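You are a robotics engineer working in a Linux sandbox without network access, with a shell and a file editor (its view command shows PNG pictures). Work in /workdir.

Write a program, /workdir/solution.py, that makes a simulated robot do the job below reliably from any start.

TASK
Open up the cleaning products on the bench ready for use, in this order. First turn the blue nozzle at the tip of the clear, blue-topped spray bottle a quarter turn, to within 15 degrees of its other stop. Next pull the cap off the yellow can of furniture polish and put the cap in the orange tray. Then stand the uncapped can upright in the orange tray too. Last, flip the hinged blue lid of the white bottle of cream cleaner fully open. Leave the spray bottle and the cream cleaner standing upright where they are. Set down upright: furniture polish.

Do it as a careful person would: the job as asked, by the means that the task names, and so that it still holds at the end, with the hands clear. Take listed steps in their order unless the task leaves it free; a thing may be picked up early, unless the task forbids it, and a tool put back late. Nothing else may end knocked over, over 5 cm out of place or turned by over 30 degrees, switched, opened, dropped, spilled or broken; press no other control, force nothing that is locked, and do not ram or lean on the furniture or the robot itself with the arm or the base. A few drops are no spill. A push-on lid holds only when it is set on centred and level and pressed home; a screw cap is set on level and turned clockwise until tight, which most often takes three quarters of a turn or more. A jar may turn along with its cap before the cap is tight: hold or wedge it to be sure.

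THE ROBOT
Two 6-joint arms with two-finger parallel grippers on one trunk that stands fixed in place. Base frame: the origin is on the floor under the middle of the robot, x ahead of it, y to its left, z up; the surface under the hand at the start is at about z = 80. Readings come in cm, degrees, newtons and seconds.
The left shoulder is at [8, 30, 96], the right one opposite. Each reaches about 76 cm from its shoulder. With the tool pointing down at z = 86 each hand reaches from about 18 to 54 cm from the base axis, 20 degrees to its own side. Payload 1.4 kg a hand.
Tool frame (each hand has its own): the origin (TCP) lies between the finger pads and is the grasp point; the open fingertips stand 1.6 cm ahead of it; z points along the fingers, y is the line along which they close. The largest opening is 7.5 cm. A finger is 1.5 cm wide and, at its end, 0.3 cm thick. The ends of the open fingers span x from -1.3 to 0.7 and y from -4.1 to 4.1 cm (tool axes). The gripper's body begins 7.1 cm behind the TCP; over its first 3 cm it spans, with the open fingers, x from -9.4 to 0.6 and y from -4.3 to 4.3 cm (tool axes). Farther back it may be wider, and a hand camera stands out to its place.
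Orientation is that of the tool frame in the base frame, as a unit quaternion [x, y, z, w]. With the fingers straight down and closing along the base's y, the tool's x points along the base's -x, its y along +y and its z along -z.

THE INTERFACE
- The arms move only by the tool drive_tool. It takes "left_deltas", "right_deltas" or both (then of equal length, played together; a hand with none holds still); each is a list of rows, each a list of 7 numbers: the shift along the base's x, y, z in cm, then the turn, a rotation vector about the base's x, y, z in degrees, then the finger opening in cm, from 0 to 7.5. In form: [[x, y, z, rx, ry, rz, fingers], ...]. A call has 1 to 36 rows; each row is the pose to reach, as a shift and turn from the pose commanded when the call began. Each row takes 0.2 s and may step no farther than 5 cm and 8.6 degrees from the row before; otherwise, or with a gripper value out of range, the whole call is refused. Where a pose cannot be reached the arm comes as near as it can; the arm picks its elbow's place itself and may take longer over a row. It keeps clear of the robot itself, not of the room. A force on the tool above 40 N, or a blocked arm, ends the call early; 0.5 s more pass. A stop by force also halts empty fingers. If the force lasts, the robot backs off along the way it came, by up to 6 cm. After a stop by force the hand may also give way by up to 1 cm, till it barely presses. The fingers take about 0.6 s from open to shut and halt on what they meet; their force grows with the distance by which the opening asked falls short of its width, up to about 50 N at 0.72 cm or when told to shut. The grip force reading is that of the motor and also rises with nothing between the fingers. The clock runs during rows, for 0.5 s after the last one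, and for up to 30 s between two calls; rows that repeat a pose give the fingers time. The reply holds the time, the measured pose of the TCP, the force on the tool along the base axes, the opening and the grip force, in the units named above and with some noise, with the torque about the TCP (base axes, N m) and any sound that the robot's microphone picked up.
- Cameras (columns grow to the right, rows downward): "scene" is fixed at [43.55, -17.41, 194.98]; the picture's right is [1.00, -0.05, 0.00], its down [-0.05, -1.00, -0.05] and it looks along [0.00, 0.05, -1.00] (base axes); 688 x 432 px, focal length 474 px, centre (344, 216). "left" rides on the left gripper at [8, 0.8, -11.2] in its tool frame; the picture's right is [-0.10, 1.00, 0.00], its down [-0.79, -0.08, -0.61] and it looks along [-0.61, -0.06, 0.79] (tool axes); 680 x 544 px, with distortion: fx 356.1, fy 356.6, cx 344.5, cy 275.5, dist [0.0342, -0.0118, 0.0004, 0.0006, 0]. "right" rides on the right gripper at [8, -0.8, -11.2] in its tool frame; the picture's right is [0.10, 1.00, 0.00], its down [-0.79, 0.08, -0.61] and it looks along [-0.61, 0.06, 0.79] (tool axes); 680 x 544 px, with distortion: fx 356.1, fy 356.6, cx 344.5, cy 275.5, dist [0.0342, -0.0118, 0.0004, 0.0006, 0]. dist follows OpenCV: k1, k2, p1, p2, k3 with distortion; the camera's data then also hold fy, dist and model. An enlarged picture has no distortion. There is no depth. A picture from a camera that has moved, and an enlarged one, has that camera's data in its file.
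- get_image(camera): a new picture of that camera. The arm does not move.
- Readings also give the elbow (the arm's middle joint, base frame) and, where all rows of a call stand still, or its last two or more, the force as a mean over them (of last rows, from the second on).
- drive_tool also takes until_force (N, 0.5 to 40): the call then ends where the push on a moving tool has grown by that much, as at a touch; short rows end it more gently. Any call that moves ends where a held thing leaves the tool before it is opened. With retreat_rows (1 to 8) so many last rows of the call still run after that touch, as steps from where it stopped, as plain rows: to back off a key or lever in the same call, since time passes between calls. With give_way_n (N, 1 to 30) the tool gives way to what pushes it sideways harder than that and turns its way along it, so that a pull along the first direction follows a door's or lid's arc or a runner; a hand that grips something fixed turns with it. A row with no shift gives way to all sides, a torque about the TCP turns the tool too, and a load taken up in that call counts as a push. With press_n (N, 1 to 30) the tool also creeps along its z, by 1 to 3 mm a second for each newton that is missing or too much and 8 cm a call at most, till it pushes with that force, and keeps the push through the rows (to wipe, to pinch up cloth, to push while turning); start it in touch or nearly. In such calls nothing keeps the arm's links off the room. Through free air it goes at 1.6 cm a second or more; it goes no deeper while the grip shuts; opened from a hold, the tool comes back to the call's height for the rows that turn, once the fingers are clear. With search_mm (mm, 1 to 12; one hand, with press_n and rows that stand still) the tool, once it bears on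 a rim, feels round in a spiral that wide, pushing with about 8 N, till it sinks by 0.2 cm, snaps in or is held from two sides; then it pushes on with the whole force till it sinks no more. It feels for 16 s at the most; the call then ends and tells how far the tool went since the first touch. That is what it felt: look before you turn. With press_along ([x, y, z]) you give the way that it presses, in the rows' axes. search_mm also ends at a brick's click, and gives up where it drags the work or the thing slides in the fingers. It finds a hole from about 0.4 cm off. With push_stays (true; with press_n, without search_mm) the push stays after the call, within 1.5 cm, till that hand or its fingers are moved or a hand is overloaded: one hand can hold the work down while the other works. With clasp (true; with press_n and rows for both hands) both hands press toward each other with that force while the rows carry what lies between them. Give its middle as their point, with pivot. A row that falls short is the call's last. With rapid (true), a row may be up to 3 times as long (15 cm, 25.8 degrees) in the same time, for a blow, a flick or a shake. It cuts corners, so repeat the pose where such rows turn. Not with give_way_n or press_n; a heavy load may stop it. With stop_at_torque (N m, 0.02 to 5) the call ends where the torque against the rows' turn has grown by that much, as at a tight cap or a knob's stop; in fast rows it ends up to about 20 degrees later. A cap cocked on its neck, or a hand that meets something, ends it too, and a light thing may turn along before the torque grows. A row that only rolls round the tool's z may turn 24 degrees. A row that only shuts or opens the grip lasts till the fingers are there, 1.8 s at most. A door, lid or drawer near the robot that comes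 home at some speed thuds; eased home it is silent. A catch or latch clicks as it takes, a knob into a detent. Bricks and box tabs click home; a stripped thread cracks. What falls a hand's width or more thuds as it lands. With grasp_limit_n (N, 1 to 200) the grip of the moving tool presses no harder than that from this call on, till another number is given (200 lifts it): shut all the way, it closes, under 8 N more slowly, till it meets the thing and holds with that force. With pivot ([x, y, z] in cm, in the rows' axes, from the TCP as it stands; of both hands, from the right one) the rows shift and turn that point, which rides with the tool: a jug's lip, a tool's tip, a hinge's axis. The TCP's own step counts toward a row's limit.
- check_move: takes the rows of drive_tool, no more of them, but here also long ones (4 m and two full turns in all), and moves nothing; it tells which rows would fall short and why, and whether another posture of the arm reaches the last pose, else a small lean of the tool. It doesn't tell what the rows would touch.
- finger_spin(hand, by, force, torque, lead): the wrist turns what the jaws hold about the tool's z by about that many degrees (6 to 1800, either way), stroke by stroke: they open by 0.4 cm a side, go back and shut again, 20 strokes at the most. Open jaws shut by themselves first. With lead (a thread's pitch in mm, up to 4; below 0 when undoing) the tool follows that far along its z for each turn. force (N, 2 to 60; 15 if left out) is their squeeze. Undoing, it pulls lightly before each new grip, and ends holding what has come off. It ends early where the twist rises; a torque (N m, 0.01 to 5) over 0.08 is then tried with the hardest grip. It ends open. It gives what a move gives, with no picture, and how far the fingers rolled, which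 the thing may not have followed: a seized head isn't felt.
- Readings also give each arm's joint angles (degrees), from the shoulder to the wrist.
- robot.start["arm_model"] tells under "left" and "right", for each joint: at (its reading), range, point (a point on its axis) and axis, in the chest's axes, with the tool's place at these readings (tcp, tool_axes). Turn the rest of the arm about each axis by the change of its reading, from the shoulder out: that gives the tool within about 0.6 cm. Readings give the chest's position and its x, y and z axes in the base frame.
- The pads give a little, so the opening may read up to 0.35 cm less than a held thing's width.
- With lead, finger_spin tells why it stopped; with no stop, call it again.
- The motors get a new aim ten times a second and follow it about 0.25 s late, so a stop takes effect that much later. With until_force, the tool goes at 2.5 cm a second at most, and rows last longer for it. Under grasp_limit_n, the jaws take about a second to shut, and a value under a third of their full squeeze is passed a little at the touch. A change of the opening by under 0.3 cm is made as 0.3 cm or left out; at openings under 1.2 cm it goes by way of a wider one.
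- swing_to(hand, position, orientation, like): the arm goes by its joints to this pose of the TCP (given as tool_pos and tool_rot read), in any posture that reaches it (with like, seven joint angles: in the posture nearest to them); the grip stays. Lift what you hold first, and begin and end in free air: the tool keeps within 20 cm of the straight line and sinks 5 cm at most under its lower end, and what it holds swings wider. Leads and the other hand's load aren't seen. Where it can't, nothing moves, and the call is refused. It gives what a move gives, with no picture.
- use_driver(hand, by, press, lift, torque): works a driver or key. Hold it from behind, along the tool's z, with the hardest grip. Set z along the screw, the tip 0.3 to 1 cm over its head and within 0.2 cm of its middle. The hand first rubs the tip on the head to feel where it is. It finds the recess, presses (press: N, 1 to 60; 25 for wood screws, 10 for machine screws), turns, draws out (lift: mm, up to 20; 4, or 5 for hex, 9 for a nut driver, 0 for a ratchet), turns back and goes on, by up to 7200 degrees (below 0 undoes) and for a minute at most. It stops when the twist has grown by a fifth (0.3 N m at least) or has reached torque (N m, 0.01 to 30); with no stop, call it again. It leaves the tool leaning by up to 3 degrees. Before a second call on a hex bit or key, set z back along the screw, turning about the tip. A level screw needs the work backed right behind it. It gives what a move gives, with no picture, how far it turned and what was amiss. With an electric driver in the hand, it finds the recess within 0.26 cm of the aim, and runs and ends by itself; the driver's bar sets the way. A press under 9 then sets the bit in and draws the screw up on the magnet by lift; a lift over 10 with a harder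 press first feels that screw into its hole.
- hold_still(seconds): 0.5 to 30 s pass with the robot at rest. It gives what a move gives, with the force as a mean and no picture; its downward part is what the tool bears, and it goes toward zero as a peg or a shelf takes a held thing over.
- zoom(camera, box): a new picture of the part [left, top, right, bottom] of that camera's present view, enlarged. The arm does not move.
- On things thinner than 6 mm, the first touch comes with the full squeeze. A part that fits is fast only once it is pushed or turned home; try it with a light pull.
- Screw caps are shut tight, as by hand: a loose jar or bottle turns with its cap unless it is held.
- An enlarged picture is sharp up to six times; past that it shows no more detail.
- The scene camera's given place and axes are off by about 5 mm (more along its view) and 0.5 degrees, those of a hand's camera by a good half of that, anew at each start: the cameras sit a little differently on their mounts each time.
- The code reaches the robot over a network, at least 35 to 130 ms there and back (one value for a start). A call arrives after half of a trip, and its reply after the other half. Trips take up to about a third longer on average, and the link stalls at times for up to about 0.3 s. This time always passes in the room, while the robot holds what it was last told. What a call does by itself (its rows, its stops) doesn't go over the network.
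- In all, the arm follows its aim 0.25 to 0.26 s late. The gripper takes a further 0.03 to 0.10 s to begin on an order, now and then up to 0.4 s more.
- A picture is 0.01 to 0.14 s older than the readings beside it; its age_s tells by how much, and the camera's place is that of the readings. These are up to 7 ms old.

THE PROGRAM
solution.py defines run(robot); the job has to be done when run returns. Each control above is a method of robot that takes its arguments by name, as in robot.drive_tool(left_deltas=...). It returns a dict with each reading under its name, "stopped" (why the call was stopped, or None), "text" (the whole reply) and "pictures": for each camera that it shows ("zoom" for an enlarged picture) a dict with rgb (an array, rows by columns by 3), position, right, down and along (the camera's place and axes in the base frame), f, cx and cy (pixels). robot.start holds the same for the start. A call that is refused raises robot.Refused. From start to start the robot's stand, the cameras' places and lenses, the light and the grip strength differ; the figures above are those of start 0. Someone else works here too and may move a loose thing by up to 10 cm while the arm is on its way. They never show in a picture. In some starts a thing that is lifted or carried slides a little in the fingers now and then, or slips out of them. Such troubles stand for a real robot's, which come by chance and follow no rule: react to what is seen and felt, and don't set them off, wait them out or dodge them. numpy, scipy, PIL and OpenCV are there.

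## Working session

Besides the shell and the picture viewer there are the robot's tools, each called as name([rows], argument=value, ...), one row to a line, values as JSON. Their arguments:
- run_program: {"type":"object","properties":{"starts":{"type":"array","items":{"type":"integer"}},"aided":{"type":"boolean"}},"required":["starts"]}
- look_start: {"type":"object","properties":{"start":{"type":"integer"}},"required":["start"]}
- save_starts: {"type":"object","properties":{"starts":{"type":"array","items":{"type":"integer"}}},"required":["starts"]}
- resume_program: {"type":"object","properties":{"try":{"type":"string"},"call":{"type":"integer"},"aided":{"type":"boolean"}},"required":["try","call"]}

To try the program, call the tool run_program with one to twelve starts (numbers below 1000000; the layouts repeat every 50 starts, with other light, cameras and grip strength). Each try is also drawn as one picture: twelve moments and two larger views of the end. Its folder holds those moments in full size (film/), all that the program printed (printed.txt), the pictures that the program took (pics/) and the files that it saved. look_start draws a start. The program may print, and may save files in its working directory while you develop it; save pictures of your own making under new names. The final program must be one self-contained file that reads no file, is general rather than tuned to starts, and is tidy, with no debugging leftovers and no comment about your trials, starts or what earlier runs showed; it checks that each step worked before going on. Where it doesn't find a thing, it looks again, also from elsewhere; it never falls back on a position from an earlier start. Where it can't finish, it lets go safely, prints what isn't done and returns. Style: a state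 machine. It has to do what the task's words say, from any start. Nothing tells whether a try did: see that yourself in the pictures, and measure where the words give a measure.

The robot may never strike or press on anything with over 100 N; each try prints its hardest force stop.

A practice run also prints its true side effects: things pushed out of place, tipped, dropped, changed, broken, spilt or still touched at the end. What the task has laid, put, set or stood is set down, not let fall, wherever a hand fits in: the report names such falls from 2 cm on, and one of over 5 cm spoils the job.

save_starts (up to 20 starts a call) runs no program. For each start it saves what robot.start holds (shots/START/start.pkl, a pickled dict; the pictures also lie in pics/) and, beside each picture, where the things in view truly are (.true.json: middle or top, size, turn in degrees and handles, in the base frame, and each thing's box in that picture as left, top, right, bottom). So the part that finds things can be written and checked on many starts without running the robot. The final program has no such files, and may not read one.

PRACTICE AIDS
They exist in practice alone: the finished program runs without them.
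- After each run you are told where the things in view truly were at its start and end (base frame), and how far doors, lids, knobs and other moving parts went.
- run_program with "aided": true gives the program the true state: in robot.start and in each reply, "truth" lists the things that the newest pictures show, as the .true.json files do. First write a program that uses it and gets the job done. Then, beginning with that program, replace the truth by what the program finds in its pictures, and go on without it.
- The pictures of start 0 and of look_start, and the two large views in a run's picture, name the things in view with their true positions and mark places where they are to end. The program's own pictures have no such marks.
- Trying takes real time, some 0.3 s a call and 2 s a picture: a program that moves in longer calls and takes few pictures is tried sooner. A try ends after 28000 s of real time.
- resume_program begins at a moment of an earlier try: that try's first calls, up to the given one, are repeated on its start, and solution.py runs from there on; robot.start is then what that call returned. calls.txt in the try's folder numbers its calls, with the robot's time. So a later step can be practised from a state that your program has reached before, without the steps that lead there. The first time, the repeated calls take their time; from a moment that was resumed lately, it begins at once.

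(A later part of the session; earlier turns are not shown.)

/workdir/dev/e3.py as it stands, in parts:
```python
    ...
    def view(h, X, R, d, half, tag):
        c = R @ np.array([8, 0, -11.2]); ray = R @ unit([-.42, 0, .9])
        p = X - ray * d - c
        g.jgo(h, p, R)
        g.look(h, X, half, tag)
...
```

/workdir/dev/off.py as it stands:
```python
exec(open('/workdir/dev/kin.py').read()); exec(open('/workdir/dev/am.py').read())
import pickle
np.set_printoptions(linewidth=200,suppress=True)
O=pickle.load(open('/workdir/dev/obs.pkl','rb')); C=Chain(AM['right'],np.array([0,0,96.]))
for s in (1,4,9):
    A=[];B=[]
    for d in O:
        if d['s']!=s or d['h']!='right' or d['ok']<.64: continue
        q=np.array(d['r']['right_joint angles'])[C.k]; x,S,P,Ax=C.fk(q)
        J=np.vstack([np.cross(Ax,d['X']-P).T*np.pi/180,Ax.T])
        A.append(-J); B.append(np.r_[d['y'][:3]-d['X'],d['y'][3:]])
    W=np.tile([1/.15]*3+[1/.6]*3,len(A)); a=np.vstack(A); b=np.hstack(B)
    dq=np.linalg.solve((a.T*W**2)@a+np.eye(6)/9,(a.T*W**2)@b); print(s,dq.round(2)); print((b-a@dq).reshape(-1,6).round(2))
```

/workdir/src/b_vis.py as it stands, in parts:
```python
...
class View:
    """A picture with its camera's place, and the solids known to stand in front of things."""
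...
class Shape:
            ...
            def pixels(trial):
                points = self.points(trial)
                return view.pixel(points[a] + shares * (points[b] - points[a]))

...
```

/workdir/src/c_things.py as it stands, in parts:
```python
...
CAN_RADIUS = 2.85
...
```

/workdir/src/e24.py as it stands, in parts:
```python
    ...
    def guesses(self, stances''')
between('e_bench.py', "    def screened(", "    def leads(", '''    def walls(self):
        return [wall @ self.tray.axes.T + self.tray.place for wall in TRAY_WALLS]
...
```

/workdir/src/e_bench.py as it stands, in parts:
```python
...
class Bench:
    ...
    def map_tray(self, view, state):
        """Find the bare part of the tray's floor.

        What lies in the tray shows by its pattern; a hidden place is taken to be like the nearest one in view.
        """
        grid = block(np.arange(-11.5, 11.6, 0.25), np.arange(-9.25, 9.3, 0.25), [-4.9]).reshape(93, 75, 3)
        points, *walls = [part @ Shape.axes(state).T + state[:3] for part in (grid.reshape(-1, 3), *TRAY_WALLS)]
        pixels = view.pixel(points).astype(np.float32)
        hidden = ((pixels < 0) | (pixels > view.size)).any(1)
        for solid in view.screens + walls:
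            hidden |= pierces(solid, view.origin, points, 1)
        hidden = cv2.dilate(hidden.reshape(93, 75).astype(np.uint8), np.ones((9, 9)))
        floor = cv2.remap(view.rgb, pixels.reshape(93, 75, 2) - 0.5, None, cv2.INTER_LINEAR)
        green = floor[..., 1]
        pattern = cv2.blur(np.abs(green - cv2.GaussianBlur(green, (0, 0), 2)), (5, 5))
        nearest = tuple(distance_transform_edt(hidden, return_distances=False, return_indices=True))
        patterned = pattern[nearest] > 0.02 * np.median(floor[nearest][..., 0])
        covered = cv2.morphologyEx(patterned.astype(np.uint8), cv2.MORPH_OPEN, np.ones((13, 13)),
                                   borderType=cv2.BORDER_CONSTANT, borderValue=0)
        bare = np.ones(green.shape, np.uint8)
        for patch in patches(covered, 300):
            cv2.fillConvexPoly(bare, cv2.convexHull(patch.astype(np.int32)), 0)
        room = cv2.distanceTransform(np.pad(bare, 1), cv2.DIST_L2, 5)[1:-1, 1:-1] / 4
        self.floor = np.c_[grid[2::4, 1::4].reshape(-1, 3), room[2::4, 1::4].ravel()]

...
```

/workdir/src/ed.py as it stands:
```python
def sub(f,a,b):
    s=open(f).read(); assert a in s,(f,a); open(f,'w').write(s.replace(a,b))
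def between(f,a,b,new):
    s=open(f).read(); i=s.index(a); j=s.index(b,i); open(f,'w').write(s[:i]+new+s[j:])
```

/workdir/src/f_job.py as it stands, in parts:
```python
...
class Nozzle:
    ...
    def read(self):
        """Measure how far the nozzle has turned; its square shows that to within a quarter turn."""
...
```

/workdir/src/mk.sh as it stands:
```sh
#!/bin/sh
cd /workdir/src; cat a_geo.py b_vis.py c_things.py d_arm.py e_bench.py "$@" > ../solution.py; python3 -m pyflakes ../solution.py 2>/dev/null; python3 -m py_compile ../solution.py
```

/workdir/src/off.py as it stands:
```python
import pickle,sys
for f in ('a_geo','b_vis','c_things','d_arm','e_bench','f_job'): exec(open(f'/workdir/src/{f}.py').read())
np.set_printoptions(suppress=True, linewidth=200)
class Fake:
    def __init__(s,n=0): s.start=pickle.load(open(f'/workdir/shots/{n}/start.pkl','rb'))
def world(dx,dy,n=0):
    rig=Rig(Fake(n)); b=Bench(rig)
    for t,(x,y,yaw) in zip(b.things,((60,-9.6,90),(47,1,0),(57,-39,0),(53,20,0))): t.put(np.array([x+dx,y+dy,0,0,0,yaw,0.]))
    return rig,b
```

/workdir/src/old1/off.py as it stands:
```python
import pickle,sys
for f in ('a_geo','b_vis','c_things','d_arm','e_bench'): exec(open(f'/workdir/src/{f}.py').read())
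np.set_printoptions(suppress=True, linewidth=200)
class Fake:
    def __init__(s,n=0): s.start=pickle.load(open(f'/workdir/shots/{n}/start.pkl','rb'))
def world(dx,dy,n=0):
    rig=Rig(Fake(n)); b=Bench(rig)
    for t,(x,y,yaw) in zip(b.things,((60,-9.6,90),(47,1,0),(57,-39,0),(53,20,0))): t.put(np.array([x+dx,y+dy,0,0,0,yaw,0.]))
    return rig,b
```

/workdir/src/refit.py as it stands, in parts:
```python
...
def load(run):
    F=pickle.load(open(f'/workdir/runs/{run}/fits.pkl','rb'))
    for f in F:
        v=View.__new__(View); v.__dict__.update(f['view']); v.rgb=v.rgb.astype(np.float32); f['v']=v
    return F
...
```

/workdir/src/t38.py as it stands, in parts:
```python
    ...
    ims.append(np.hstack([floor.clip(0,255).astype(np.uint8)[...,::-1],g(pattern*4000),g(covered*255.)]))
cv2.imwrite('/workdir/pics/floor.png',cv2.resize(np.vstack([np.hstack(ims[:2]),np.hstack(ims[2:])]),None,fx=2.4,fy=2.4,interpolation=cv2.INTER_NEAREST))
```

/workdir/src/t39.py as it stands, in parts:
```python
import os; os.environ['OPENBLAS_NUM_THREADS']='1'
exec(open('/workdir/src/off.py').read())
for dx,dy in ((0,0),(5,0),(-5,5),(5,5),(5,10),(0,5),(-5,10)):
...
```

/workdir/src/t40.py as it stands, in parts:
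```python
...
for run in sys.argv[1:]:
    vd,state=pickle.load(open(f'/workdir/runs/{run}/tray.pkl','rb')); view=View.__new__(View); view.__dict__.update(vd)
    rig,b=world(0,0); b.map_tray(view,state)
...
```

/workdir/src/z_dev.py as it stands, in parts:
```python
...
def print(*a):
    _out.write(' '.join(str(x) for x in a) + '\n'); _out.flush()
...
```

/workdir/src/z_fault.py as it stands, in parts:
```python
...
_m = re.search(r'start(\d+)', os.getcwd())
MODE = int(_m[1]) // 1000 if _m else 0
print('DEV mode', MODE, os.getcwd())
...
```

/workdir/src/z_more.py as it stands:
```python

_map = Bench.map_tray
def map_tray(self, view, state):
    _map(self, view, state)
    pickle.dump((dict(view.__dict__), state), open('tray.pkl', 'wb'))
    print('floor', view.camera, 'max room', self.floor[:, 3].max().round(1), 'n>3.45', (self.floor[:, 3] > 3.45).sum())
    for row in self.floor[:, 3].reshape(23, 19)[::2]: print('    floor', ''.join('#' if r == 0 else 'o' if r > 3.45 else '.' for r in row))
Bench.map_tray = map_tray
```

run_program(starts=[20100,20914,20831,1631,703,20609,747,649,359,727], aided=true)

```text
start 20100: the program ran to its end; ended at 98 s after 88 calls; force stops 0; side effects: none; picture: runs/061_start20100/film.png
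truly, at the start (base frame, cm): blue nozzle middle [60.0, -9.6, 106.4], turned to 0.0 degrees (shut 0.0, open 90.0); furniture polish can middle [47.0, 1.0, 89.7], turned -90.0 degrees; tray top [53.0, 20.0, 80.4], turned 0.0 degrees; cream cleaner flip lid middle [57.0, -39.0, 101.0], turned to -0.0 degrees (shut 0.0, open 150.0); plastic tray middle [53.0, 20.0, 82.6], turned 0.0 degrees; cream cleaner middle [57.0, -39.0, 90.3], turned -90.0 degrees; checked cloth middle [58.4, 21.0, 80.7], its own corners [[64.6, 27.7, 80.9], [64.2, 28.0, 81.0], [64.4, 26.2, 81.3], [63.9, 26.1, 81.3]], 26% lying open; blue-topped spray bottle middle [60.0, -15.0, 90.7], turned -90.0 degrees; spray head middle [60.0, -14.8, 94.1], turned -90.0 degrees; lid middle [47.0, 1.0, 99.0], turned -90.0 degrees; blue trigger middle [60.0, -9.5, 102.8], turned to -0.0 degrees (shut 0.0, open 30.0); top drawer middle [64.0, 37.0, 68.6], slid to 0.0 (shut 0.0, open 47.5); second drawer middle [64.0, 37.0, 56.4], slid to 0.0 (shut 0.0, open 47.5); sponge middle [84.0, -31.0, 81.6]
truly, at the end (base frame, cm): blue nozzle middle [60.3, -9.5, 106.4], turned to 88.0 degrees (shut 0.0, open 90.0); furniture polish can middle [47.0, 1.0, 89.7], turned -90.0 degrees; tray top [53.0, 20.0, 80.4], turned 0.0 degrees; cream cleaner flip lid middle [57.0, -39.0, 101.0], turned to -0.0 degrees (shut 0.0, open 150.0); cream cleaner middle [57.0, -39.0, 90.3], turned -90.0 degrees; spray head middle [60.1, -14.6, 94.1], turned -92.0 degrees; blue trigger middle [60.3, -9.4, 102.8], turned to -0.0 degrees (shut 0.0, open 30.0); blue-topped spray bottle middle [60.1, -14.9, 90.7], turned -92.0 degrees
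truly, parts that move: blue nozzle turns from 0 (shut) to 90 (open) degrees: 0 at the start, 0 to 88 on the way, 88 at the end; cream cleaner flip lid turns from 0 (shut) to 150 (open) degrees: -0 at the start, -0 to -0 on the way, -0 at the end; blue trigger turns from 0 (shut) to 30 (open) degrees: -0 at the start, -0 to -0 on the way, -0 at the end; top drawer slides from 0 (shut) to 475 (open) mm: 0 at the start, 0 to 0 on the way, 0 at the end; second drawer slides from 0 (shut) to 475 (open) mm: 0 at the start, 0 to 0 on the way, 0 at the end

start 20914: the program ran to its end; ended at 95 s after 85 calls; force stops 0; side effects: none; picture: runs/061_start20914/film.png
truly, at the start (base frame, cm): blue nozzle middle [55.0, 0.4, 106.4], turned to 0.0 degrees (shut 0.0, open 90.0); furniture polish can middle [42.0, 11.0, 89.7], turned -90.0 degrees; tray top [48.0, 30.0, 80.4], turned 0.0 degrees; cream cleaner flip lid middle [52.0, -29.0, 101.0], turned to -0.0 degrees (shut 0.0, open 150.0); plastic tray middle [48.0, 30.0, 82.6], turned 0.0 degrees; checked cloth middle [53.4, 31.0, 80.7], its own corners [[59.6, 37.7, 80.9], [59.2, 38.0, 81.0], [59.4, 36.2, 81.3], [58.9, 36.1, 81.3]], 26% lying open; cream cleaner middle [52.0, -29.0, 90.3], turned -90.0 degrees; lid middle [42.0, 11.0, 99.0], turned -90.0 degrees; blue-topped spray bottle middle [55.0, -5.0, 90.7], turned -90.0 degrees; blue trigger middle [55.0, 0.5, 102.8], turned to -0.0 degrees (shut 0.0, open 30.0); spray head middle [55.0, -4.8, 94.1], turned -90.0 degrees; measuring jug middle [82.5, 25.0, 87.2], turned 110.0 degrees
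truly, at the end (base frame, cm): blue nozzle middle [55.2, 0.5, 106.4], turned to 88.7 degrees (shut 0.0, open 90.0); furniture polish can middle [42.0, 11.0, 89.7], turned -90.0 degrees; tray top [48.0, 30.0, 80.4], turned 0.0 degrees; cream cleaner flip lid middle [52.0, -29.0, 101.0], turned to -0.0 degrees (shut 0.0, open 150.0); cream cleaner middle [52.0, -29.0, 90.3], turned -90.0 degrees; plastic tray middle [48.0, 30.0, 82.6], turned 0.0 degrees; lid middle [42.0, 11.0, 99.0], turned -90.0 degrees; checked cloth middle [53.4, 31.0, 80.7], its own corners [[59.6, 37.7, 80.9], [59.2, 38.0, 81.0], [59.4, 36.2, 81.3], [58.9, 36.1, 81.3]], 26% lying open
truly, parts that move: blue nozzle turns from 0 (shut) to 90 (open) degrees: 0 at the start, 0 to 88.7 on the way, 88.7 at the end; cream cleaner flip lid turns from 0 (shut) to 150 (open) degrees: -0 at the start, -0 to -0 on the way, -0 at the end; blue trigger turns from 0 (shut) to 30 (open) degrees: -0 at the start, -0 to -0 on the way, -0 at the end

start 20831: the program ran to its end; ended at 121 s after 115 calls; force stops 0; side effects: none; picture: runs/061_start20831/film.png
truly, at the start (base frame, cm): blue nozzle middle [65.0, 0.4, 106.4], turned to 0.0 degrees (shut 0.0, open 90.0); furniture polish can middle [52.0, 11.0, 89.7], turned -90.0 degrees; tray top [58.0, 30.0, 80.4], turned 0.0 degrees; cream cleaner flip lid middle [62.0, -29.0, 101.0], turned to -0.0 degrees (shut 0.0, open 150.0); plastic tray middle [58.0, 30.0, 82.6], turned 0.0 degrees; cream cleaner middle [62.0, -29.0, 90.3], turned -90.0 degrees; lid middle [52.0, 11.0, 99.0], turned -90.0 degrees; checked cloth middle [63.4, 31.0, 80.7], its own corners [[69.6, 37.7, 80.9], [69.2, 38.0, 81.0], [69.4, 36.2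, 81.3], [68.9, 36.1, 81.3]], 26% lying open; blue-topped spray bottle middle [65.0, -5.0, 90.7], turned -90.0 degrees; top drawer middle [69.0, 47.0, 68.6], slid to 0.0 (shut 0.0, open 47.5); spray head middle [65.0, -4.8, 94.1], turned -90.0 degrees; blue trigger middle [65.0, 0.5, 102.8], turned to -0.0 degrees (shut 0.0, open 30.0)
truly, at the end (base frame, cm): blue nozzle middle [65.3, 0.5, 106.4], turned to 89.9 degrees (shut 0.0, open 90.0); furniture polish can middle [52.0, 11.0, 89.7], turned -90.0 degrees; tray top [58.0, 30.0, 80.4], turned 0.0 degrees; cream cleaner flip lid middle [62.0, -29.0, 101.0], turned to -0.0 degrees (shut 0.0, open 150.0); cream cleaner middle [62.0, -29.0, 90.3], turned -90.0 degrees; plastic tray middle [58.0, 30.0, 82.6], turned 0.0 degrees; lid middle [52.0, 11.0, 99.0], turned -90.0 degrees
truly, parts that move: blue nozzle turns from 0 (shut) to 90 (open) degrees: 0 at the start, 0 to 89.9 on the way, 89.9 at the end; cream cleaner flip lid turns from 0 (shut) to 150 (open) degrees: -0 at the start, -0 to -0 on the way, -0 at the end; top drawer slides from 0 (shut) to 475 (open) mm: 0 at the start, 0 to 0 on the way, 0 at the end; blue trigger turns from 0 (shut) to 30 (open) degrees: -0 at the start, -0 to -0 on the way, -0 at the end

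start 1631: the program ran to its end; ended at 117 s after 110 calls; force stops 0; side effects: none; picture: runs/061_start1631/film.png
truly, at the start (base frame, cm): blue nozzle middle [65.0, 0.4, 106.4], turned to 0.0 degrees (shut 0.0, open 90.0); furniture polish can middle [52.0, 11.0, 89.7], turned -90.0 degrees; tray top [58.0, 30.0, 80.4], turned 0.0 degrees; cream cleaner flip lid middle [62.0, -29.0, 101.0], turned to -0.0 degrees (shut 0.0, open 150.0); plastic tray middle [58.0, 30.0, 82.6], turned 0.0 degrees; cream cleaner middle [62.0, -29.0, 90.3], turned -90.0 degrees; lid middle [52.0, 11.0, 99.0], turned -90.0 degrees; checked cloth middle [63.4, 31.0, 80.7], its own corners [[69.6, 37.7, 80.9], [69.2, 38.0, 81.0], [69.4, 36.2, 81.3], [68.9, 36.1, 81.3]], 26% lying open; blue-topped spray bottle middle [65.0, -5.0, 90.7], turned -90.0 degrees; top drawer middle [69.0, 47.0, 68.6], slid to 0.0 (shut 0.0, open 47.5); spray head middle [65.0, -4.8, 94.1], turned -90.0 degrees; blue trigger middle [65.0, 0.5, 102.8], turned to -0.0 degrees (shut 0.0, open 30.0)
truly, at the end (base frame, cm): blue nozzle middle [64.8, 0.3, 106.4], turned to 87.0 degrees (shut 0.0, open 90.0); furniture polish can middle [52.0, 11.0, 89.7], turned -90.0 degrees; tray top [58.0, 30.0, 80.4], turned 0.0 degrees; cream cleaner flip lid middle [62.0, -29.0, 101.0], turned to -0.0 degrees (shut 0.0, open 150.0); cream cleaner middle [62.0, -29.0, 90.3], turned -90.0 degrees; plastic tray middle [58.0, 30.0, 82.6], turned 0.0 degrees
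truly, parts that move: blue nozzle turns from 0 (shut) to 90 (open) degrees: 0 at the start, 0 to 87 on the way, 87 at the end; cream cleaner flip lid turns from 0 (shut) to 150 (open) degrees: -0 at the start, -0 to -0 on the way, -0 at the end; top drawer slides from 0 (shut) to 475 (open) mm: 0 at the start, 0 to 0 on the way, 0 at the end; blue trigger turns from 0 (shut) to 30 (open) degrees: -0 at the start, -0 to -0 on the way, -0 at the end

start 703: the program ran to its end; ended at 129 s after 120 calls; force stops 0; side effects: none; picture: runs/061_start703/film.png
truly, at the start (base frame, cm): blue nozzle middle [65.0, -4.6, 106.4], turned to 0.0 degrees (shut 0.0, open 90.0); furniture polish can middle [52.0, 6.0, 89.7], turned -90.0 degrees; tray top [58.0, 25.0, 80.4], turned 0.0 degrees; cream cleaner flip lid middle [62.0, -34.0, 101.0], turned to -0.0 degrees (shut 0.0, open 150.0); plastic tray middle [58.0, 25.0, 82.6], turned 0.0 degrees; cream cleaner middle [62.0, -34.0, 90.3], turned -90.0 degrees; checked cloth middle [63.4, 26.0, 80.7], its own corners [[69.6, 32.7, 80.9], [69.2, 33.0, 81.0], [69.4, 31.2, 81.3], [68.9, 31.1, 81.3]], 26% lying open; lid middle [52.0, 6.0, 99.0], turned -90.0 degrees; blue-topped spray bottle middle [65.0, -10.0, 90.7], turned -90.0 degrees; spray head middle [65.0, -9.8, 94.1], turned -90.0 degrees; top drawer middle [69.0, 42.0, 68.6], slid to 0.0 (shut 0.0, open 47.5); blue trigger middle [65.0, -4.5, 102.8], turned to -0.0 degrees (shut 0.0, open 30.0)
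truly, at the end (base frame, cm): blue nozzle middle [65.1, -4.5, 106.4], turned to 88.4 degrees (shut 0.0, open 90.0); furniture polish can middle [52.0, 6.0, 89.7], turned -90.0 degrees; tray top [58.0, 25.0, 80.4], turned 0.0 degrees; cream cleaner flip lid middle [62.0, -34.0, 101.0], turned to -0.0 degrees (shut 0.0, open 150.0); cream cleaner middle [62.0, -34.0, 90.3], turned -90.0 degrees
truly, parts that move: blue nozzle turns from 0 (shut) to 90 (open) degrees: 0 at the start, 0 to 88.4 on the way, 88.4 at the end; cream cleaner flip lid turns from 0 (shut) to 150 (open) degrees: -0 at the start, -0 to -0 on the way, -0 at the end; top drawer slides from 0 (shut) to 475 (open) mm: 0 at the start, 0 to 0 on the way, 0 at the end; blue trigger turns from 0 (shut) to 30 (open) degrees: -0 at the start, -0 to -0 on the way, -0 at the end

start 20609: the program ran to its end; ended at 94 s after 87 calls; force stops 0; side effects: none; picture: runs/061_start20609/film.png
truly, at the start (base frame, cm): blue nozzle middle [55.0, 0.4, 106.4], turned to 0.0 degrees (shut 0.0, open 90.0); furniture polish can middle [42.0, 11.0, 89.7], turned -90.0 degrees; tray top [48.0, 30.0, 80.4], turned 0.0 degrees; cream cleaner flip lid middle [52.0, -29.0, 101.0], turned to -0.0 degrees (shut 0.0, open 150.0); plastic tray middle [48.0, 30.0, 82.6], turned 0.0 degrees; checked cloth middle [53.4, 31.0, 80.7], its own corners [[59.6, 37.7, 80.9], [59.2, 38.0, 81.0], [59.4, 36.2, 81.3], [58.9, 36.1, 81.3]], 26% lying open; cream cleaner middle [52.0, -29.0, 90.3], turned -90.0 degrees; lid middle [42.0, 11.0, 99.0], turned -90.0 degrees; blue-topped spray bottle middle [55.0, -5.0, 90.7], turned -90.0 degrees; blue trigger middle [55.0, 0.5, 102.8], turned to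 -0.0 degrees (shut 0.0, open 30.0); spray head middle [55.0, -4.8, 94.1], turned -90.0 degrees; measuring jug middle [82.5, 25.0, 87.2], turned 110.0 degrees
truly, at the end (base frame, cm): blue nozzle middle [55.1, 0.4, 106.4], turned to 90.0 degrees (shut 0.0, open 90.0); furniture polish can middle [42.0, 11.0, 89.7], turned -90.0 degrees; cream cleaner flip lid middle [52.0, -29.0, 101.0], turned to -0.0 degrees (shut 0.0, open 150.0); cream cleaner middle [52.0, -29.0, 90.3], turned -90.0 degrees; plastic tray middle [48.0, 30.0, 82.6], turned 0.0 degrees; lid middle [42.0, 11.0, 99.0], turned -90.0 degrees; checked cloth middle [53.4, 31.0, 80.7], its own corners [[59.6, 37.7, 80.9], [59.2, 38.0, 81.0], [59.4, 36.2, 81.3], [58.9, 36.1, 81.3]], 26% lying open
truly, parts that move: blue nozzle turns from 0 (shut) to 90 (open) degrees: 0 at the start, 0 to 90 on the way, 90 at the end; cream cleaner flip lid turns from 0 (shut) to 150 (open) degrees: -0 at the start, -0 to -0 on the way, -0 at the end; blue trigger turns from 0 (shut) to 30 (open) degrees: -0 at the start, -0 to -0 on the way, -0 at the end

start 747: the program ran to its end; ended at 92 s after 86 calls; force stops 0; side effects: none; picture: runs/061_start747/film.png
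truly, at the start (base frame, cm): blue nozzle middle [55.0, 0.4, 106.4], turned to 0.0 degrees (shut 0.0, open 90.0); furniture polish can middle [42.0, 11.0, 89.7], turned -90.0 degrees; tray top [48.0, 30.0, 80.4], turned 0.0 degrees; cream cleaner flip lid middle [52.0, -29.0, 101.0], turned to -0.0 degrees (shut 0.0, open 150.0); plastic tray middle [48.0, 30.0, 82.6], turned 0.0 degrees; checked cloth middle [53.4, 31.0, 80.7], its own corners [[59.6, 37.7, 80.9], [59.2, 38.0, 81.0], [59.4, 36.2, 81.3], [58.9, 36.1, 81.3]], 26% lying open; cream cleaner middle [52.0, -29.0, 90.3], turned -90.0 degrees; lid middle [42.0, 11.0, 99.0], turned -90.0 degrees; blue-topped spray bottle middle [55.0, -5.0, 90.7], turned -90.0 degrees; blue trigger middle [55.0, 0.5, 102.8], turned to -0.0 degrees (shut 0.0, open 30.0); spray head middle [55.0, -4.8, 94.1], turned -90.0 degrees; measuring jug middle [82.5, 25.0, 87.2], turned 110.0 degrees
truly, at the end (base frame, cm): blue nozzle middle [54.2, 0.5, 106.4], turned to 88.1 degrees (shut 0.0, open 90.0); furniture polish can middle [42.0, 11.0, 89.7], turned -90.0 degrees; tray top [48.0, 30.0, 80.4], turned 0.0 degrees; cream cleaner flip lid middle [52.0, -29.0, 101.0], turned to -0.0 degrees (shut 0.0, open 150.0); cream cleaner middle [52.0, -29.0, 90.3], turned -90.0 degrees; plastic tray middle [48.0, 30.0, 82.6], turned 0.0 degrees; lid middle [42.0, 11.0, 99.0], turned -90.0 degrees; checked cloth middle [53.4, 31.0, 80.7], its own corners [[59.6, 37.7, 80.9], [59.2, 38.0, 81.0], [59.4, 36.2, 81.3], [58.9, 36.1, 81.3]], 26% lying open; spray head middle [54.8, -4.6, 94.1], turned -83.0 degrees
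truly, parts that move: blue nozzle turns from 0 (shut) to 90 (open) degrees: 0 at the start, 0 to 88.1 on the way, 88.1 at the end; cream cleaner flip lid turns from 0 (shut) to 150 (open) degrees: -0 at the start, -0 to -0 on the way, -0 at the end; blue trigger turns from 0 (shut) to 30 (open) degrees: -0 at the start, -0 to -0 on the way, -0 at the end

start 649: the program ran to its end; ended at 99 s after 87 calls; force stops 0; side effects: none; picture: runs/061_start649/film.png
truly, at the start (base frame, cm): blue nozzle middle [55.0, 0.4, 106.4], turned to 0.0 degrees (shut 0.0, open 90.0); furniture polish can middle [42.0, 11.0, 89.7], turned -90.0 degrees; tray top [48.0, 30.0, 80.4], turned 0.0 degrees; cream cleaner flip lid middle [52.0, -29.0, 101.0], turned to -0.0 degrees (shut 0.0, open 150.0); plastic tray middle [48.0, 30.0, 82.6], turned 0.0 degrees; checked cloth middle [53.4, 31.0, 80.7], its own corners [[59.6, 37.7, 80.9], [59.2, 38.0, 81.0], [59.4, 36.2, 81.3], [58.9, 36.1, 81.3]], 26% lying open; cream cleaner middle [52.0, -29.0, 90.3], turned -90.0 degrees; lid middle [42.0, 11.0, 99.0], turned -90.0 degrees; blue-topped spray bottle middle [55.0, -5.0, 90.7], turned -90.0 degrees; blue trigger middle [55.0, 0.5, 102.8], turned to -0.0 degrees (shut 0.0, open 30.0); spray head middle [55.0, -4.8, 94.1], turned -90.0 degrees; measuring jug middle [82.5, 25.0, 87.2], turned 110.0 degrees
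truly, at the end (base frame, cm): blue nozzle middle [55.1, 0.4, 106.4], turned to 88.3 degrees (shut 0.0, open 90.0); furniture polish can middle [42.0, 11.0, 89.7], turned -90.0 degrees; tray top [48.0, 30.0, 80.4], turned 0.0 degrees; cream cleaner flip lid middle [52.0, -29.0, 101.0], turned to -0.0 degrees (shut 0.0, open 150.0); cream cleaner middle [52.0, -29.0, 90.3], turned -90.0 degrees; plastic tray middle [48.0, 30.0, 82.6], turned 0.0 degrees; lid middle [42.0, 11.0, 99.0], turned -90.0 degrees; checked cloth middle [53.4, 31.0, 80.7], its own corners [[59.6, 37.7, 80.9], [59.2, 38.0, 81.0], [59.4, 36.2, 81.3], [58.9, 36.1, 81.3]], 26% lying open; spray head middle [55.0, -4.7, 94.1], turned -91.0 degrees
truly, parts that move: blue nozzle turns from 0 (shut) to 90 (open) degrees: 0 at the start, 0 to 88.3 on the way, 88.3 at the end; cream cleaner flip lid turns from 0 (shut) to 150 (open) degrees: -0 at the start, -0 to -0 on the way, -0 at the end; blue trigger turns from 0 (shut) to 30 (open) degrees: -0 at the start, -0 to -0 on the way, -0 at the end

start 359: the program ran to its end; ended at 93 s after 88 calls; force stops 0; side effects: none; picture: runs/061_start359/film.png
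truly, at the start (base frame, cm): blue nozzle middle [55.0, 0.4, 106.4], turned to 0.0 degrees (shut 0.0, open 90.0); furniture polish can middle [42.0, 11.0, 89.7], turned -90.0 degrees; tray top [48.0, 30.0, 80.4], turned 0.0 degrees; cream cleaner flip lid middle [52.0, -29.0, 101.0], turned to -0.0 degrees (shut 0.0, open 150.0); plastic tray middle [48.0, 30.0, 82.6], turned 0.0 degrees; checked cloth middle [53.4, 31.0, 80.7], its own corners [[59.6, 37.7, 80.9], [59.2, 38.0, 81.0], [59.4, 36.2, 81.3], [58.9, 36.1, 81.3]], 26% lying open; cream cleaner middle [52.0, -29.0, 90.3], turned -90.0 degrees; lid middle [42.0, 11.0, 99.0], turned -90.0 degrees; blue-topped spray bottle middle [55.0, -5.0, 90.7], turned -90.0 degrees; blue trigger middle [55.0, 0.5, 102.8], turned to -0.0 degrees (shut 0.0, open 30.0); spray head middle [55.0, -4.8, 94.1], turned -90.0 degrees
truly, at the end (base frame, cm): blue nozzle middle [55.2, 0.4, 106.4], turned to 90.0 degrees (shut 0.0, open 90.0); furniture polish can middle [42.0, 11.0, 89.7], turned -90.0 degrees; tray top [48.0, 30.0, 80.4], turned 0.0 degrees; cream cleaner flip lid middle [52.0, -29.0, 101.0], turned to -0.0 degrees (shut 0.0, open 150.0); cream cleaner middle [52.0, -29.0, 90.3], turned -90.0 degrees; plastic tray middle [48.0, 30.0, 82.6], turned 0.0 degrees; lid middle [42.0, 11.0, 99.0], turned -90.0 degrees; checked cloth middle [53.4, 31.0, 80.7], its own corners [[59.6, 37.7, 80.9], [59.2, 38.0, 81.0], [59.4, 36.2, 81.3], [58.9, 36.1, 81.3]], 26% lying open; spray head middle [55.1, -4.7, 94.1], turned -91.0 degrees
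truly, parts that move: blue nozzle turns from 0 (shut) to 90 (open) degrees: 0 at the start, 0 to 90 on the way, 90 at the end; cream cleaner flip lid turns from 0 (shut) to 150 (open) degrees: -0 at the start, -0 to -0 on the way, -0 at the end; blue trigger turns from 0 (shut) to 30 (open) degrees: -0 at the start, -0 to -0 on the way, -0 at the end

start 727: the program ran to its end; ended at 119 s after 107 calls; force stops 0; side effects: none; picture: runs/061_start727/film.png
truly, at the start (base frame, cm): blue nozzle middle [65.0, 0.4, 106.4], turned to 0.0 degrees (shut 0.0, open 90.0); furniture polish can middle [52.0, 11.0, 89.7], turned -90.0 degrees; tray top [58.0, 30.0, 80.4], turned 0.0 degrees; cream cleaner flip lid middle [62.0, -29.0, 101.0], turned to -0.0 degrees (shut 0.0, open 150.0); plastic tray middle [58.0, 30.0, 82.6], turned 0.0 degrees; cream cleaner middle [62.0, -29.0, 90.3], turned -90.0 degrees; lid middle [52.0, 11.0, 99.0], turned -90.0 degrees; checked cloth middle [63.4, 31.0, 80.7], its own corners [[69.6, 37.7, 80.9], [69.2, 38.0, 81.0], [69.4, 36.2, 81.3], [68.9, 36.1, 81.3]], 26% lying open; blue-topped spray bottle middle [65.0, -5.0, 90.7], turned -90.0 degrees; spray head middle [65.0, -4.8, 94.1], turned -90.0 degrees; top drawer middle [69.0, 47.0, 68.6], slid to 0.0 (shut 0.0, open 47.5); blue trigger middle [65.0, 0.5, 102.8], turned to -0.0 degrees (shut 0.0, open 30.0)
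truly, at the end (base frame, cm): blue nozzle middle [65.0, 0.6, 106.4], turned to 88.8 degrees (shut 0.0, open 90.0); furniture polish can middle [52.0, 11.0, 89.7], turned -90.0 degrees; tray top [58.0, 30.0, 80.4], turned 0.0 degrees; cream cleaner flip lid middle [62.0, -29.0, 101.0], turned to -0.0 degrees (shut 0.0, open 150.0); cream cleaner middle [62.0, -29.0, 90.3], turned -90.0 degrees; plastic tray middle [58.0, 30.0, 82.6], turned 0.0 degrees; lid middle [52.0, 11.0, 99.0], turned -90.0 degrees
truly, parts that move: blue nozzle turns from 0 (shut) to 90 (open) degrees: 0 at the start, 0 to 88.8 on the way, 88.8 at the end; cream cleaner flip lid turns from 0 (shut) to 150 (open) degrees: -0 at the start, -0 to -0 on the way, -0 at the end; top drawer slides from 0 (shut) to 475 (open) mm: 0 at the start, 0 to 0 on the way, 0 at the end; blue trigger turns from 0 (shut) to 30 (open) degrees: -0 at the start, -0 to -0 on the way, -0 at the end
```

```bash
cd /workdir; for d in runs/061_*; do echo == $d $(grep -E "fit[0-9]+ TRAY" $d/out.txt | head -3 | awk '{print $3,$5}') $(grep "max room" $d/out.txt); grep -E "plan \[|read |Could" $d/out.txt | awk '/plan/{p=$0} /Could/{printf "%s", $0} /read/{printf "%s%s", p, $0} END{print ""}' | tr -s ' '; done; for s in 20609 747 649 359; do grep "    floor" runs/061_start$s/out.txt | awk '{print $2}' > /tmp/f$s; done; paste /tmp/f20609 /tmp/f747 /tmp/f649 /tmp/f359; grep -E "fit[0-9]+ \w+ scene" runs/061_start{20609,747,649,359}/out.txt | awk '{print $1,$3,$6}' | cut -c10- | tr '\n' ';'
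```

```text
== runs/061_start1631 scene 0.96 scene 0.96 floor scene max room 5.2 n>3.45 53
 read 0.4(0.0) plan [22 34 2] read 27.4(27.5) plan [22 34 -2] read 65.0(64.5) plan [22 26 2] read 87.6(87.0)
== runs/061_start20100 scene 0.99 scene 0.99 floor scene max room 5.2 n>3.45 53
 read -0.1(0.0) plan [22. 50. 6.] read 43.4(44.1) plan [22 46 2] read 87.9(88.0)
== runs/061_start20609 scene 0.74 scene 0.73 floor scene max room 4.8 n>3.45 22
 read -0.3(0.0) plan [22. 50. 6.] read 45.2(45.4) plan [22. 42. -1.8] read 89.8(90.0)
== runs/061_start20831 scene 0.97 scene 0.63 scene 0.63 floor scene max room 4.8 n>3.45 44
 read 0.9(0.0) plan [22 34 2] read 29.2(29.6) plan [22 34 2] read 61.8(62.2) plan [22 30 2] read 90.8(89.9)
== runs/061_start20914 scene 0.93 scene 0.94 floor scene max room 5.2 n>3.45 53
 read -0.4(0.0) plan [22. 50. 6.] read 43.9(44.1) plan [22 46 2] read 88.7(88.7)
== runs/061_start359 scene 0.99 scene 0.99 floor scene max room 4.8 n>3.45 44
 read -0.3(0.0) plan [22. 50. 6.] read 45.3(45.5) plan [22 46 2] read 90.0(90.0)
== runs/061_start649 scene 0.72 scene 0.72 floor scene max room 4.8 n>3.45 43
 read 0.0(0.0) plan [22. 50. 6.] read 43.9(44.1) plan [22 46 2] read 88.2(88.3)
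== runs/061_start703 scene 0.94 scene 0.92 floor scene max room 5.1 n>3.45 52
 read 0.3(0.0) plan [22 38 2] read 36.0(35.7) plan [22 38 2] read 73.5(72.2) plan [22 18 2] read 89.0(88.4)
== runs/061_start727 scene 0.99 scene 0.99 floor scene max room 5.2 n>3.45 52
 read -0.1(0.0) plan [22 30 2] read 24.5(25.0) plan [22 34 2] read 56.5(57.4) plan [22 34 2] read 89.1(88.8)
== runs/061_start747 scene 0.70 scene 0.70 floor scene max room 4.8 n>3.45 43
 read -0.0(0.0) plan [22. 50. 6.] read 43.7(43.9) plan [22 46 2] read 88.4(88.1)
...................	...................	...................	...................
...................	...................	...................	...................
...ooooooo.........	...ooooooooooooo...	...ooooooooooooo...	...ooooooooooooo...
...o...............	...o.........ooo...	...o.........ooo...	...o........oooo...
.........##########	...................	...................	...................
...################	##################.	....##############.	....##############.
###################	###################	..#################	...################
###################	###################	###################	.##################
###################	###################	###################	###################
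###################	###################	###################	###################
###################	###################	###################	###################
###################	###################	###################	###################
start20609/out.txt: SPRAY 0.37;start20609/out.txt: SPRAY 0.92;start20609/out.txt: CAPPED_CAN 0.80;start20609/out.txt: FLIP_TOP 0.96;start20609/out.txt: TRAY 0.74;start20609/out.txt: CAPPED_CAN 0.63;start20609/out.txt: SPRAY 0.90;start20609/out.txt: CAPPED_CAN 0.81;start20609/out.txt: FLIP_TOP 0.95;start20609/out.txt: TRAY 0.73;start747/out.txt: SPRAY 0.38;start747/out.txt: SPRAY 0.91;start747/out.txt: CAPPED_CAN 0.67;start747/out.txt: CAPPED_CAN 0.50;start747/out.txt: FLIP_TOP 0.96;start747/out.txt: TRAY 0.70;start747/out.txt: SPRAY 0.91;start747/out.txt: CAPPED_CAN 0.67;start747/out.txt: FLIP_TOP 0.95;start747/out.txt: TRAY 0.70;start649/out.txt: SPRAY 0.39;start649/out.txt: SPRAY 0.94;start649/out.txt: CAPPED_CAN 0.68;start649/out.txt: FLIP_TOP 0.95;start649/out.txt: TRAY 0.72;start649/out.txt: SPRAY 0.94;start649/out.txt: CAPPED_CAN 0.66;start649/out.txt: FLIP_TOP 0.95;start649/out.txt: TRAY 0.72;start359/out.txt: SPRAY 0.34;start359/out.txt: SPRAY 0.96;start359/out.txt: CAPPED_CAN 0.68;start359/out.txt: FLIP_TOP 0.95;start359/out.txt: TRAY 0.99;start359/out.txt: SPRAY 0.95;start359/out.txt: CAPPED_CAN 0.67;start359/out.txt: FLIP_TOP 0.95;start359/out.txt: TRAY 0.99;
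```

```bash
cd /workdir/src; cat > e27.py <<'E'
from ed import *
between('e_bench.py', "        hidden = cv2.dilate(hidden", "        bare = np.ones", '''        hidden = cv2.dilate(hidden.reshape(93, 75).astype(np.uint8), np.ones((7, 7))) > 0
        floor = cv2.remap(view.rgb, pixels.reshape(93, 75, 2) - 0.5, None, cv2.INTER_LINEAR)
        green, nearest = floor[..., 1], distance_transform_edt(hidden, return_distances=False, return_indices=True)
        pattern = cv2.blur(np.abs(green - cv2.GaussianBlur(green, (0, 0), 2)), (5, 5))
        patterned = (pattern > 0.02 * np.median(floor[*nearest, 0])) & ~hidden
        covered = cv2.morphologyEx(patterned.astype(np.uint8), cv2.MORPH_OPEN, np.ones((13, 13)),
                                   borderType=cv2.BORDER_CONSTANT, borderValue=0)[*nearest]
''')
sub('e_bench.py', "floor[*nearest, 0]", "floor[nearest][..., 0]")
sub('e_bench.py', "[*nearest]", "[nearest]")
sub('e_bench.py', """        green, nearest = floor[..., 1], distance_transform_edt(hidden, return_distances=False, return_indices=True)
""", """        green = floor[..., 1]
""")
sub('e_bench.py', """        floor = cv2.remap(view.rgb, pixels.reshape""", """        nearest = tuple(distance_transform_edt(hidden, return_distances=False, return_indices=True))
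        floor = cv2.remap(view.rgb, pixels.reshape""")
E
python3 e27.py
cat > t41.py <<'E'
import re
src=open('/workdir/src/off.py').read()
exec(src)
s=open('/workdir/src/e_bench.py').read()
s=s.replace("        self.floor = np.c_[grid","        self.dbg=(floor,pattern/np.median(floor[nearest][...,0]),hidden,covered,bare)\n        self.floor = np.c_[grid")
exec(s)
ims=[]
for run in sys.argv[1:]:
    vd,state=pickle.load(open(f'/workdir/runs/{run}/tray.pkl','rb')); view=View.__new__(View); view.__dict__.update(vd)
    rig,b=world(0,0); b.map_tray(view,state)
    floor,pattern,hidden,covered,bare=b.dbg
    sp=b.floor; left=np.minimum(sp[:, 3], cdist(sp[:, :2], sp[:, :2]) - CAN_RADIUS).max(1) - CAN_RADIUS
    print(run,(b.floor[:,3]>3.45).sum(), left[sp[:,3]>3.45].max().round(2))
    g=lambda a: np.dstack([a]*3).clip(0,255).astype(np.uint8)
    p=g(pattern*4000); p[hidden,0]=160
    ims.append(np.hstack([floor.clip(0,255).astype(np.uint8)[...,::-1],p,g(covered*155.+(1-bare)*100.)]))
while len(ims)%2: ims.append(ims[0]*0)
cv2.imwrite('/workdir/pics/floor.png',cv2.resize(np.vstack([np.hstack(ims[k:k+2]) for k in range(0,len(ims),2)]),None,fx=2.4,fy=2.4,interpolation=cv2.INTER_NEAREST))
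E
python3 t41.py 061_start{20609,747,649,359,20831} 060_start20609
```

```text
061_start20609 55 2.65
061_start747 43 1.9
061_start649 43 1.9
061_start359 44 1.9
061_start20831 44 1.95
060_start20609 53 2.4
```

View /workdir/pics/floor.png

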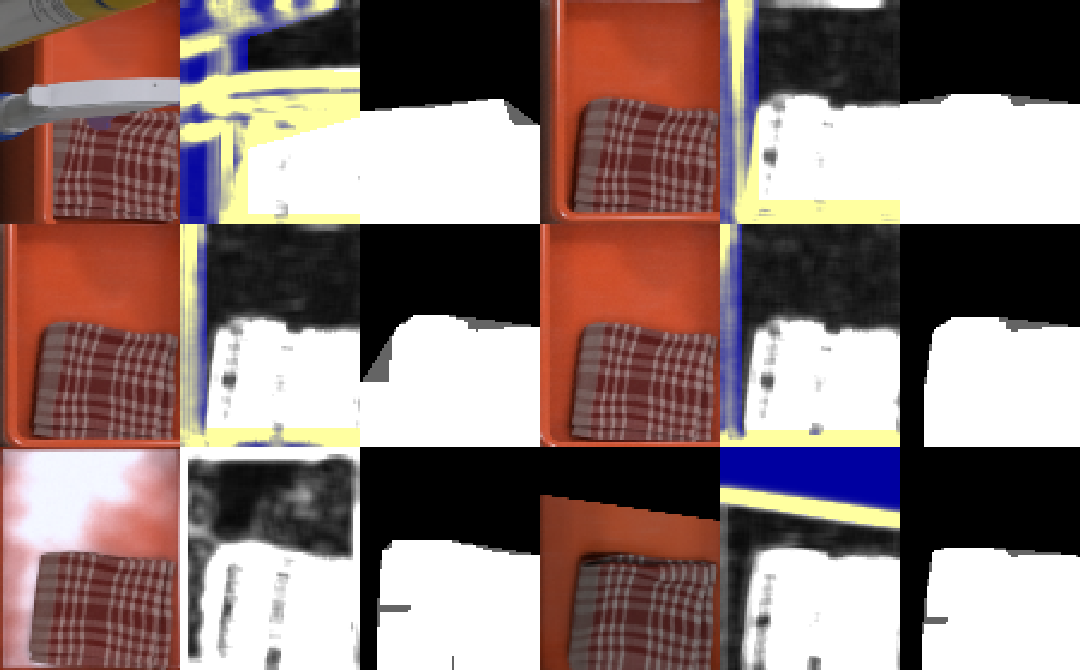

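save_starts(starts=[100009,100059,100109,100159,100014,100064,100114,100164,100019,100069,100119,100169,100047,100097,100147,100197,100049,100099,100149,100199])

```text
shots/100009: start.pkl, pics/000_scene.true.json, pics/000_right.true.json, pics/000_left.true.json
shots/100059: start.pkl, pics/000_scene.true.json, pics/000_right.true.json, pics/000_left.true.json
shots/100109: start.pkl, pics/000_scene.true.json, pics/000_right.true.json, pics/000_left.true.json
shots/100159: start.pkl, pics/000_scene.true.json, pics/000_right.true.json, pics/000_left.true.json
shots/100014: start.pkl, pics/000_scene.true.json, pics/000_right.true.json, pics/000_left.true.json
shots/100064: start.pkl, pics/000_scene.true.json, pics/000_right.true.json, pics/000_left.true.json
shots/100114: start.pkl, pics/000_scene.true.json, pics/000_right.true.json, pics/000_left.true.json
shots/100164: start.pkl, pics/000_scene.true.json, pics/000_right.true.json, pics/000_left.true.json
shots/100019: start.pkl, pics/000_scene.true.json, pics/000_right.true.json, pics/000_left.true.json
shots/100069: start.pkl, pics/000_scene.true.json, pics/000_right.true.json, pics/000_left.true.json
shots/100119: start.pkl, pics/000_scene.true.json, pics/000_right.true.json, pics/000_left.true.json
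shots/100169: start.pkl, pics/000_scene.true.json, pics/000_right.true.json, pics/000_left.true.json
shots/100047: start.pkl, pics/000_scene.true.json, pics/000_right.true.json, pics/000_left.true.json
shots/100097: start.pkl, pics/000_scene.true.json, pics/000_right.true.json, pics/000_left.true.json
shots/100147: start.pkl, pics/000_scene.true.json, pics/000_right.true.json, pics/000_left.true.json
shots/100197: start.pkl, pics/000_scene.true.json, pics/000_right.true.json, pics/000_left.true.json
shots/100049: start.pkl, pics/000_scene.true.json, pics/000_right.true.json, pics/000_left.true.json
shots/100099: start.pkl, pics/000_scene.true.json, pics/000_right.true.json, pics/000_left.true.json
shots/100149: start.pkl, pics/000_scene.true.json, pics/000_right.true.json, pics/000_left.true.json
shots/100199: start.pkl, pics/000_scene.true.json, pics/000_right.true.json, pics/000_left.true.json
```

save_starts(starts=[100209,100259,100214,100264,100219,100269,100247,100297,100249,100299,100002,100007,100012,100017,100022,100034,100037,100027,100031,100077])

```text
shots/100209: start.pkl, pics/000_scene.true.json, pics/000_right.true.json, pics/000_left.true.json
shots/100259: start.pkl, pics/000_scene.true.json, pics/000_right.true.json, pics/000_left.true.json
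shots/100214: start.pkl, pics/000_scene.true.json, pics/000_right.true.json, pics/000_left.true.json
shots/100264: start.pkl, pics/000_scene.true.json, pics/000_right.true.json, pics/000_left.true.json
shots/100219: start.pkl, pics/000_scene.true.json, pics/000_right.true.json, pics/000_left.true.json
shots/100269: start.pkl, pics/000_scene.true.json, pics/000_right.true.json, pics/000_left.true.json
shots/100247: start.pkl, pics/000_scene.true.json, pics/000_right.true.json, pics/000_left.true.json
shots/100297: start.pkl, pics/000_scene.true.json, pics/000_right.true.json, pics/000_left.true.json
shots/100249: start.pkl, pics/000_scene.true.json, pics/000_right.true.json, pics/000_left.true.json
shots/100299: start.pkl, pics/000_scene.true.json, pics/000_right.true.json, pics/000_left.true.json
shots/100002: start.pkl, pics/000_scene.true.json, pics/000_right.true.json, pics/000_left.true.json
shots/100007: start.pkl, pics/000_scene.true.json, pics/000_right.true.json, pics/000_left.true.json
shots/100012: start.pkl, pics/000_scene.true.json, pics/000_right.true.json, pics/000_left.true.json
shots/100017: start.pkl, pics/000_scene.true.json, pics/000_right.true.json, pics/000_left.true.json
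shots/100022: start.pkl, pics/000_scene.true.json, pics/000_right.true.json, pics/000_left.true.json
shots/100034: start.pkl, pics/000_scene.true.json, pics/000_right.true.json, pics/000_left.true.json
shots/100037: start.pkl, pics/000_scene.true.json, pics/000_right.true.json, pics/000_left.true.json
shots/100027: start.pkl, pics/000_scene.true.json, pics/000_right.true.json, pics/000_left.true.json
shots/100031: start.pkl, pics/000_scene.true.json, pics/000_right.true.json, pics/000_left.true.json
shots/100077: start.pkl, pics/000_scene.true.json, pics/000_right.true.json, pics/000_left.true.json
```

```bash
cd /workdir; python3 - <<'E'
import pickle,numpy as np,glob
for d in sorted(glob.glob('shots/100???')):
    s=pickle.load(open(d+'/start.pkl','rb'));p=s['pictures']['scene']
    if p['along'][2]>-0.87: print(d,np.round(p['position']),np.round(p['along'],2),round(p['f']))
E
```

```text
shots/100059 [ 81. -51. 161.] [-0.52  0.53 -0.68] 545
shots/100159 [ 79. -44. 169.] [-0.48  0.44 -0.76] 522
shots/100214 [ 70. -37. 179.] [-0.37  0.35 -0.86] 491
shots/100219 [ 96. -50. 148.] [-0.69  0.53 -0.5 ] 594
shots/100249 [ 83. -60. 202.] [-0.38  0.45 -0.81] 594
```

```bash
cd /workdir/src; ./mk.sh f_job.py g_main.py z_dev.py z_more.py z_fault.py; grep -n "MODE = " z_fault.py; sed -i 's/^MODE = int(_m\[1\]) \/\/ 1000 if _m else 0/MODE = int(_m[1]) \/\/ 1000 if _m else 0\nif MODE in (20, 21): MODE = 0/' z_fault.py; ./mk.sh f_job.py g_main.py z_dev.py z_more.py z_fault.py
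```

```text
5:MODE = int(_m[1]) // 1000 if _m else 0
```

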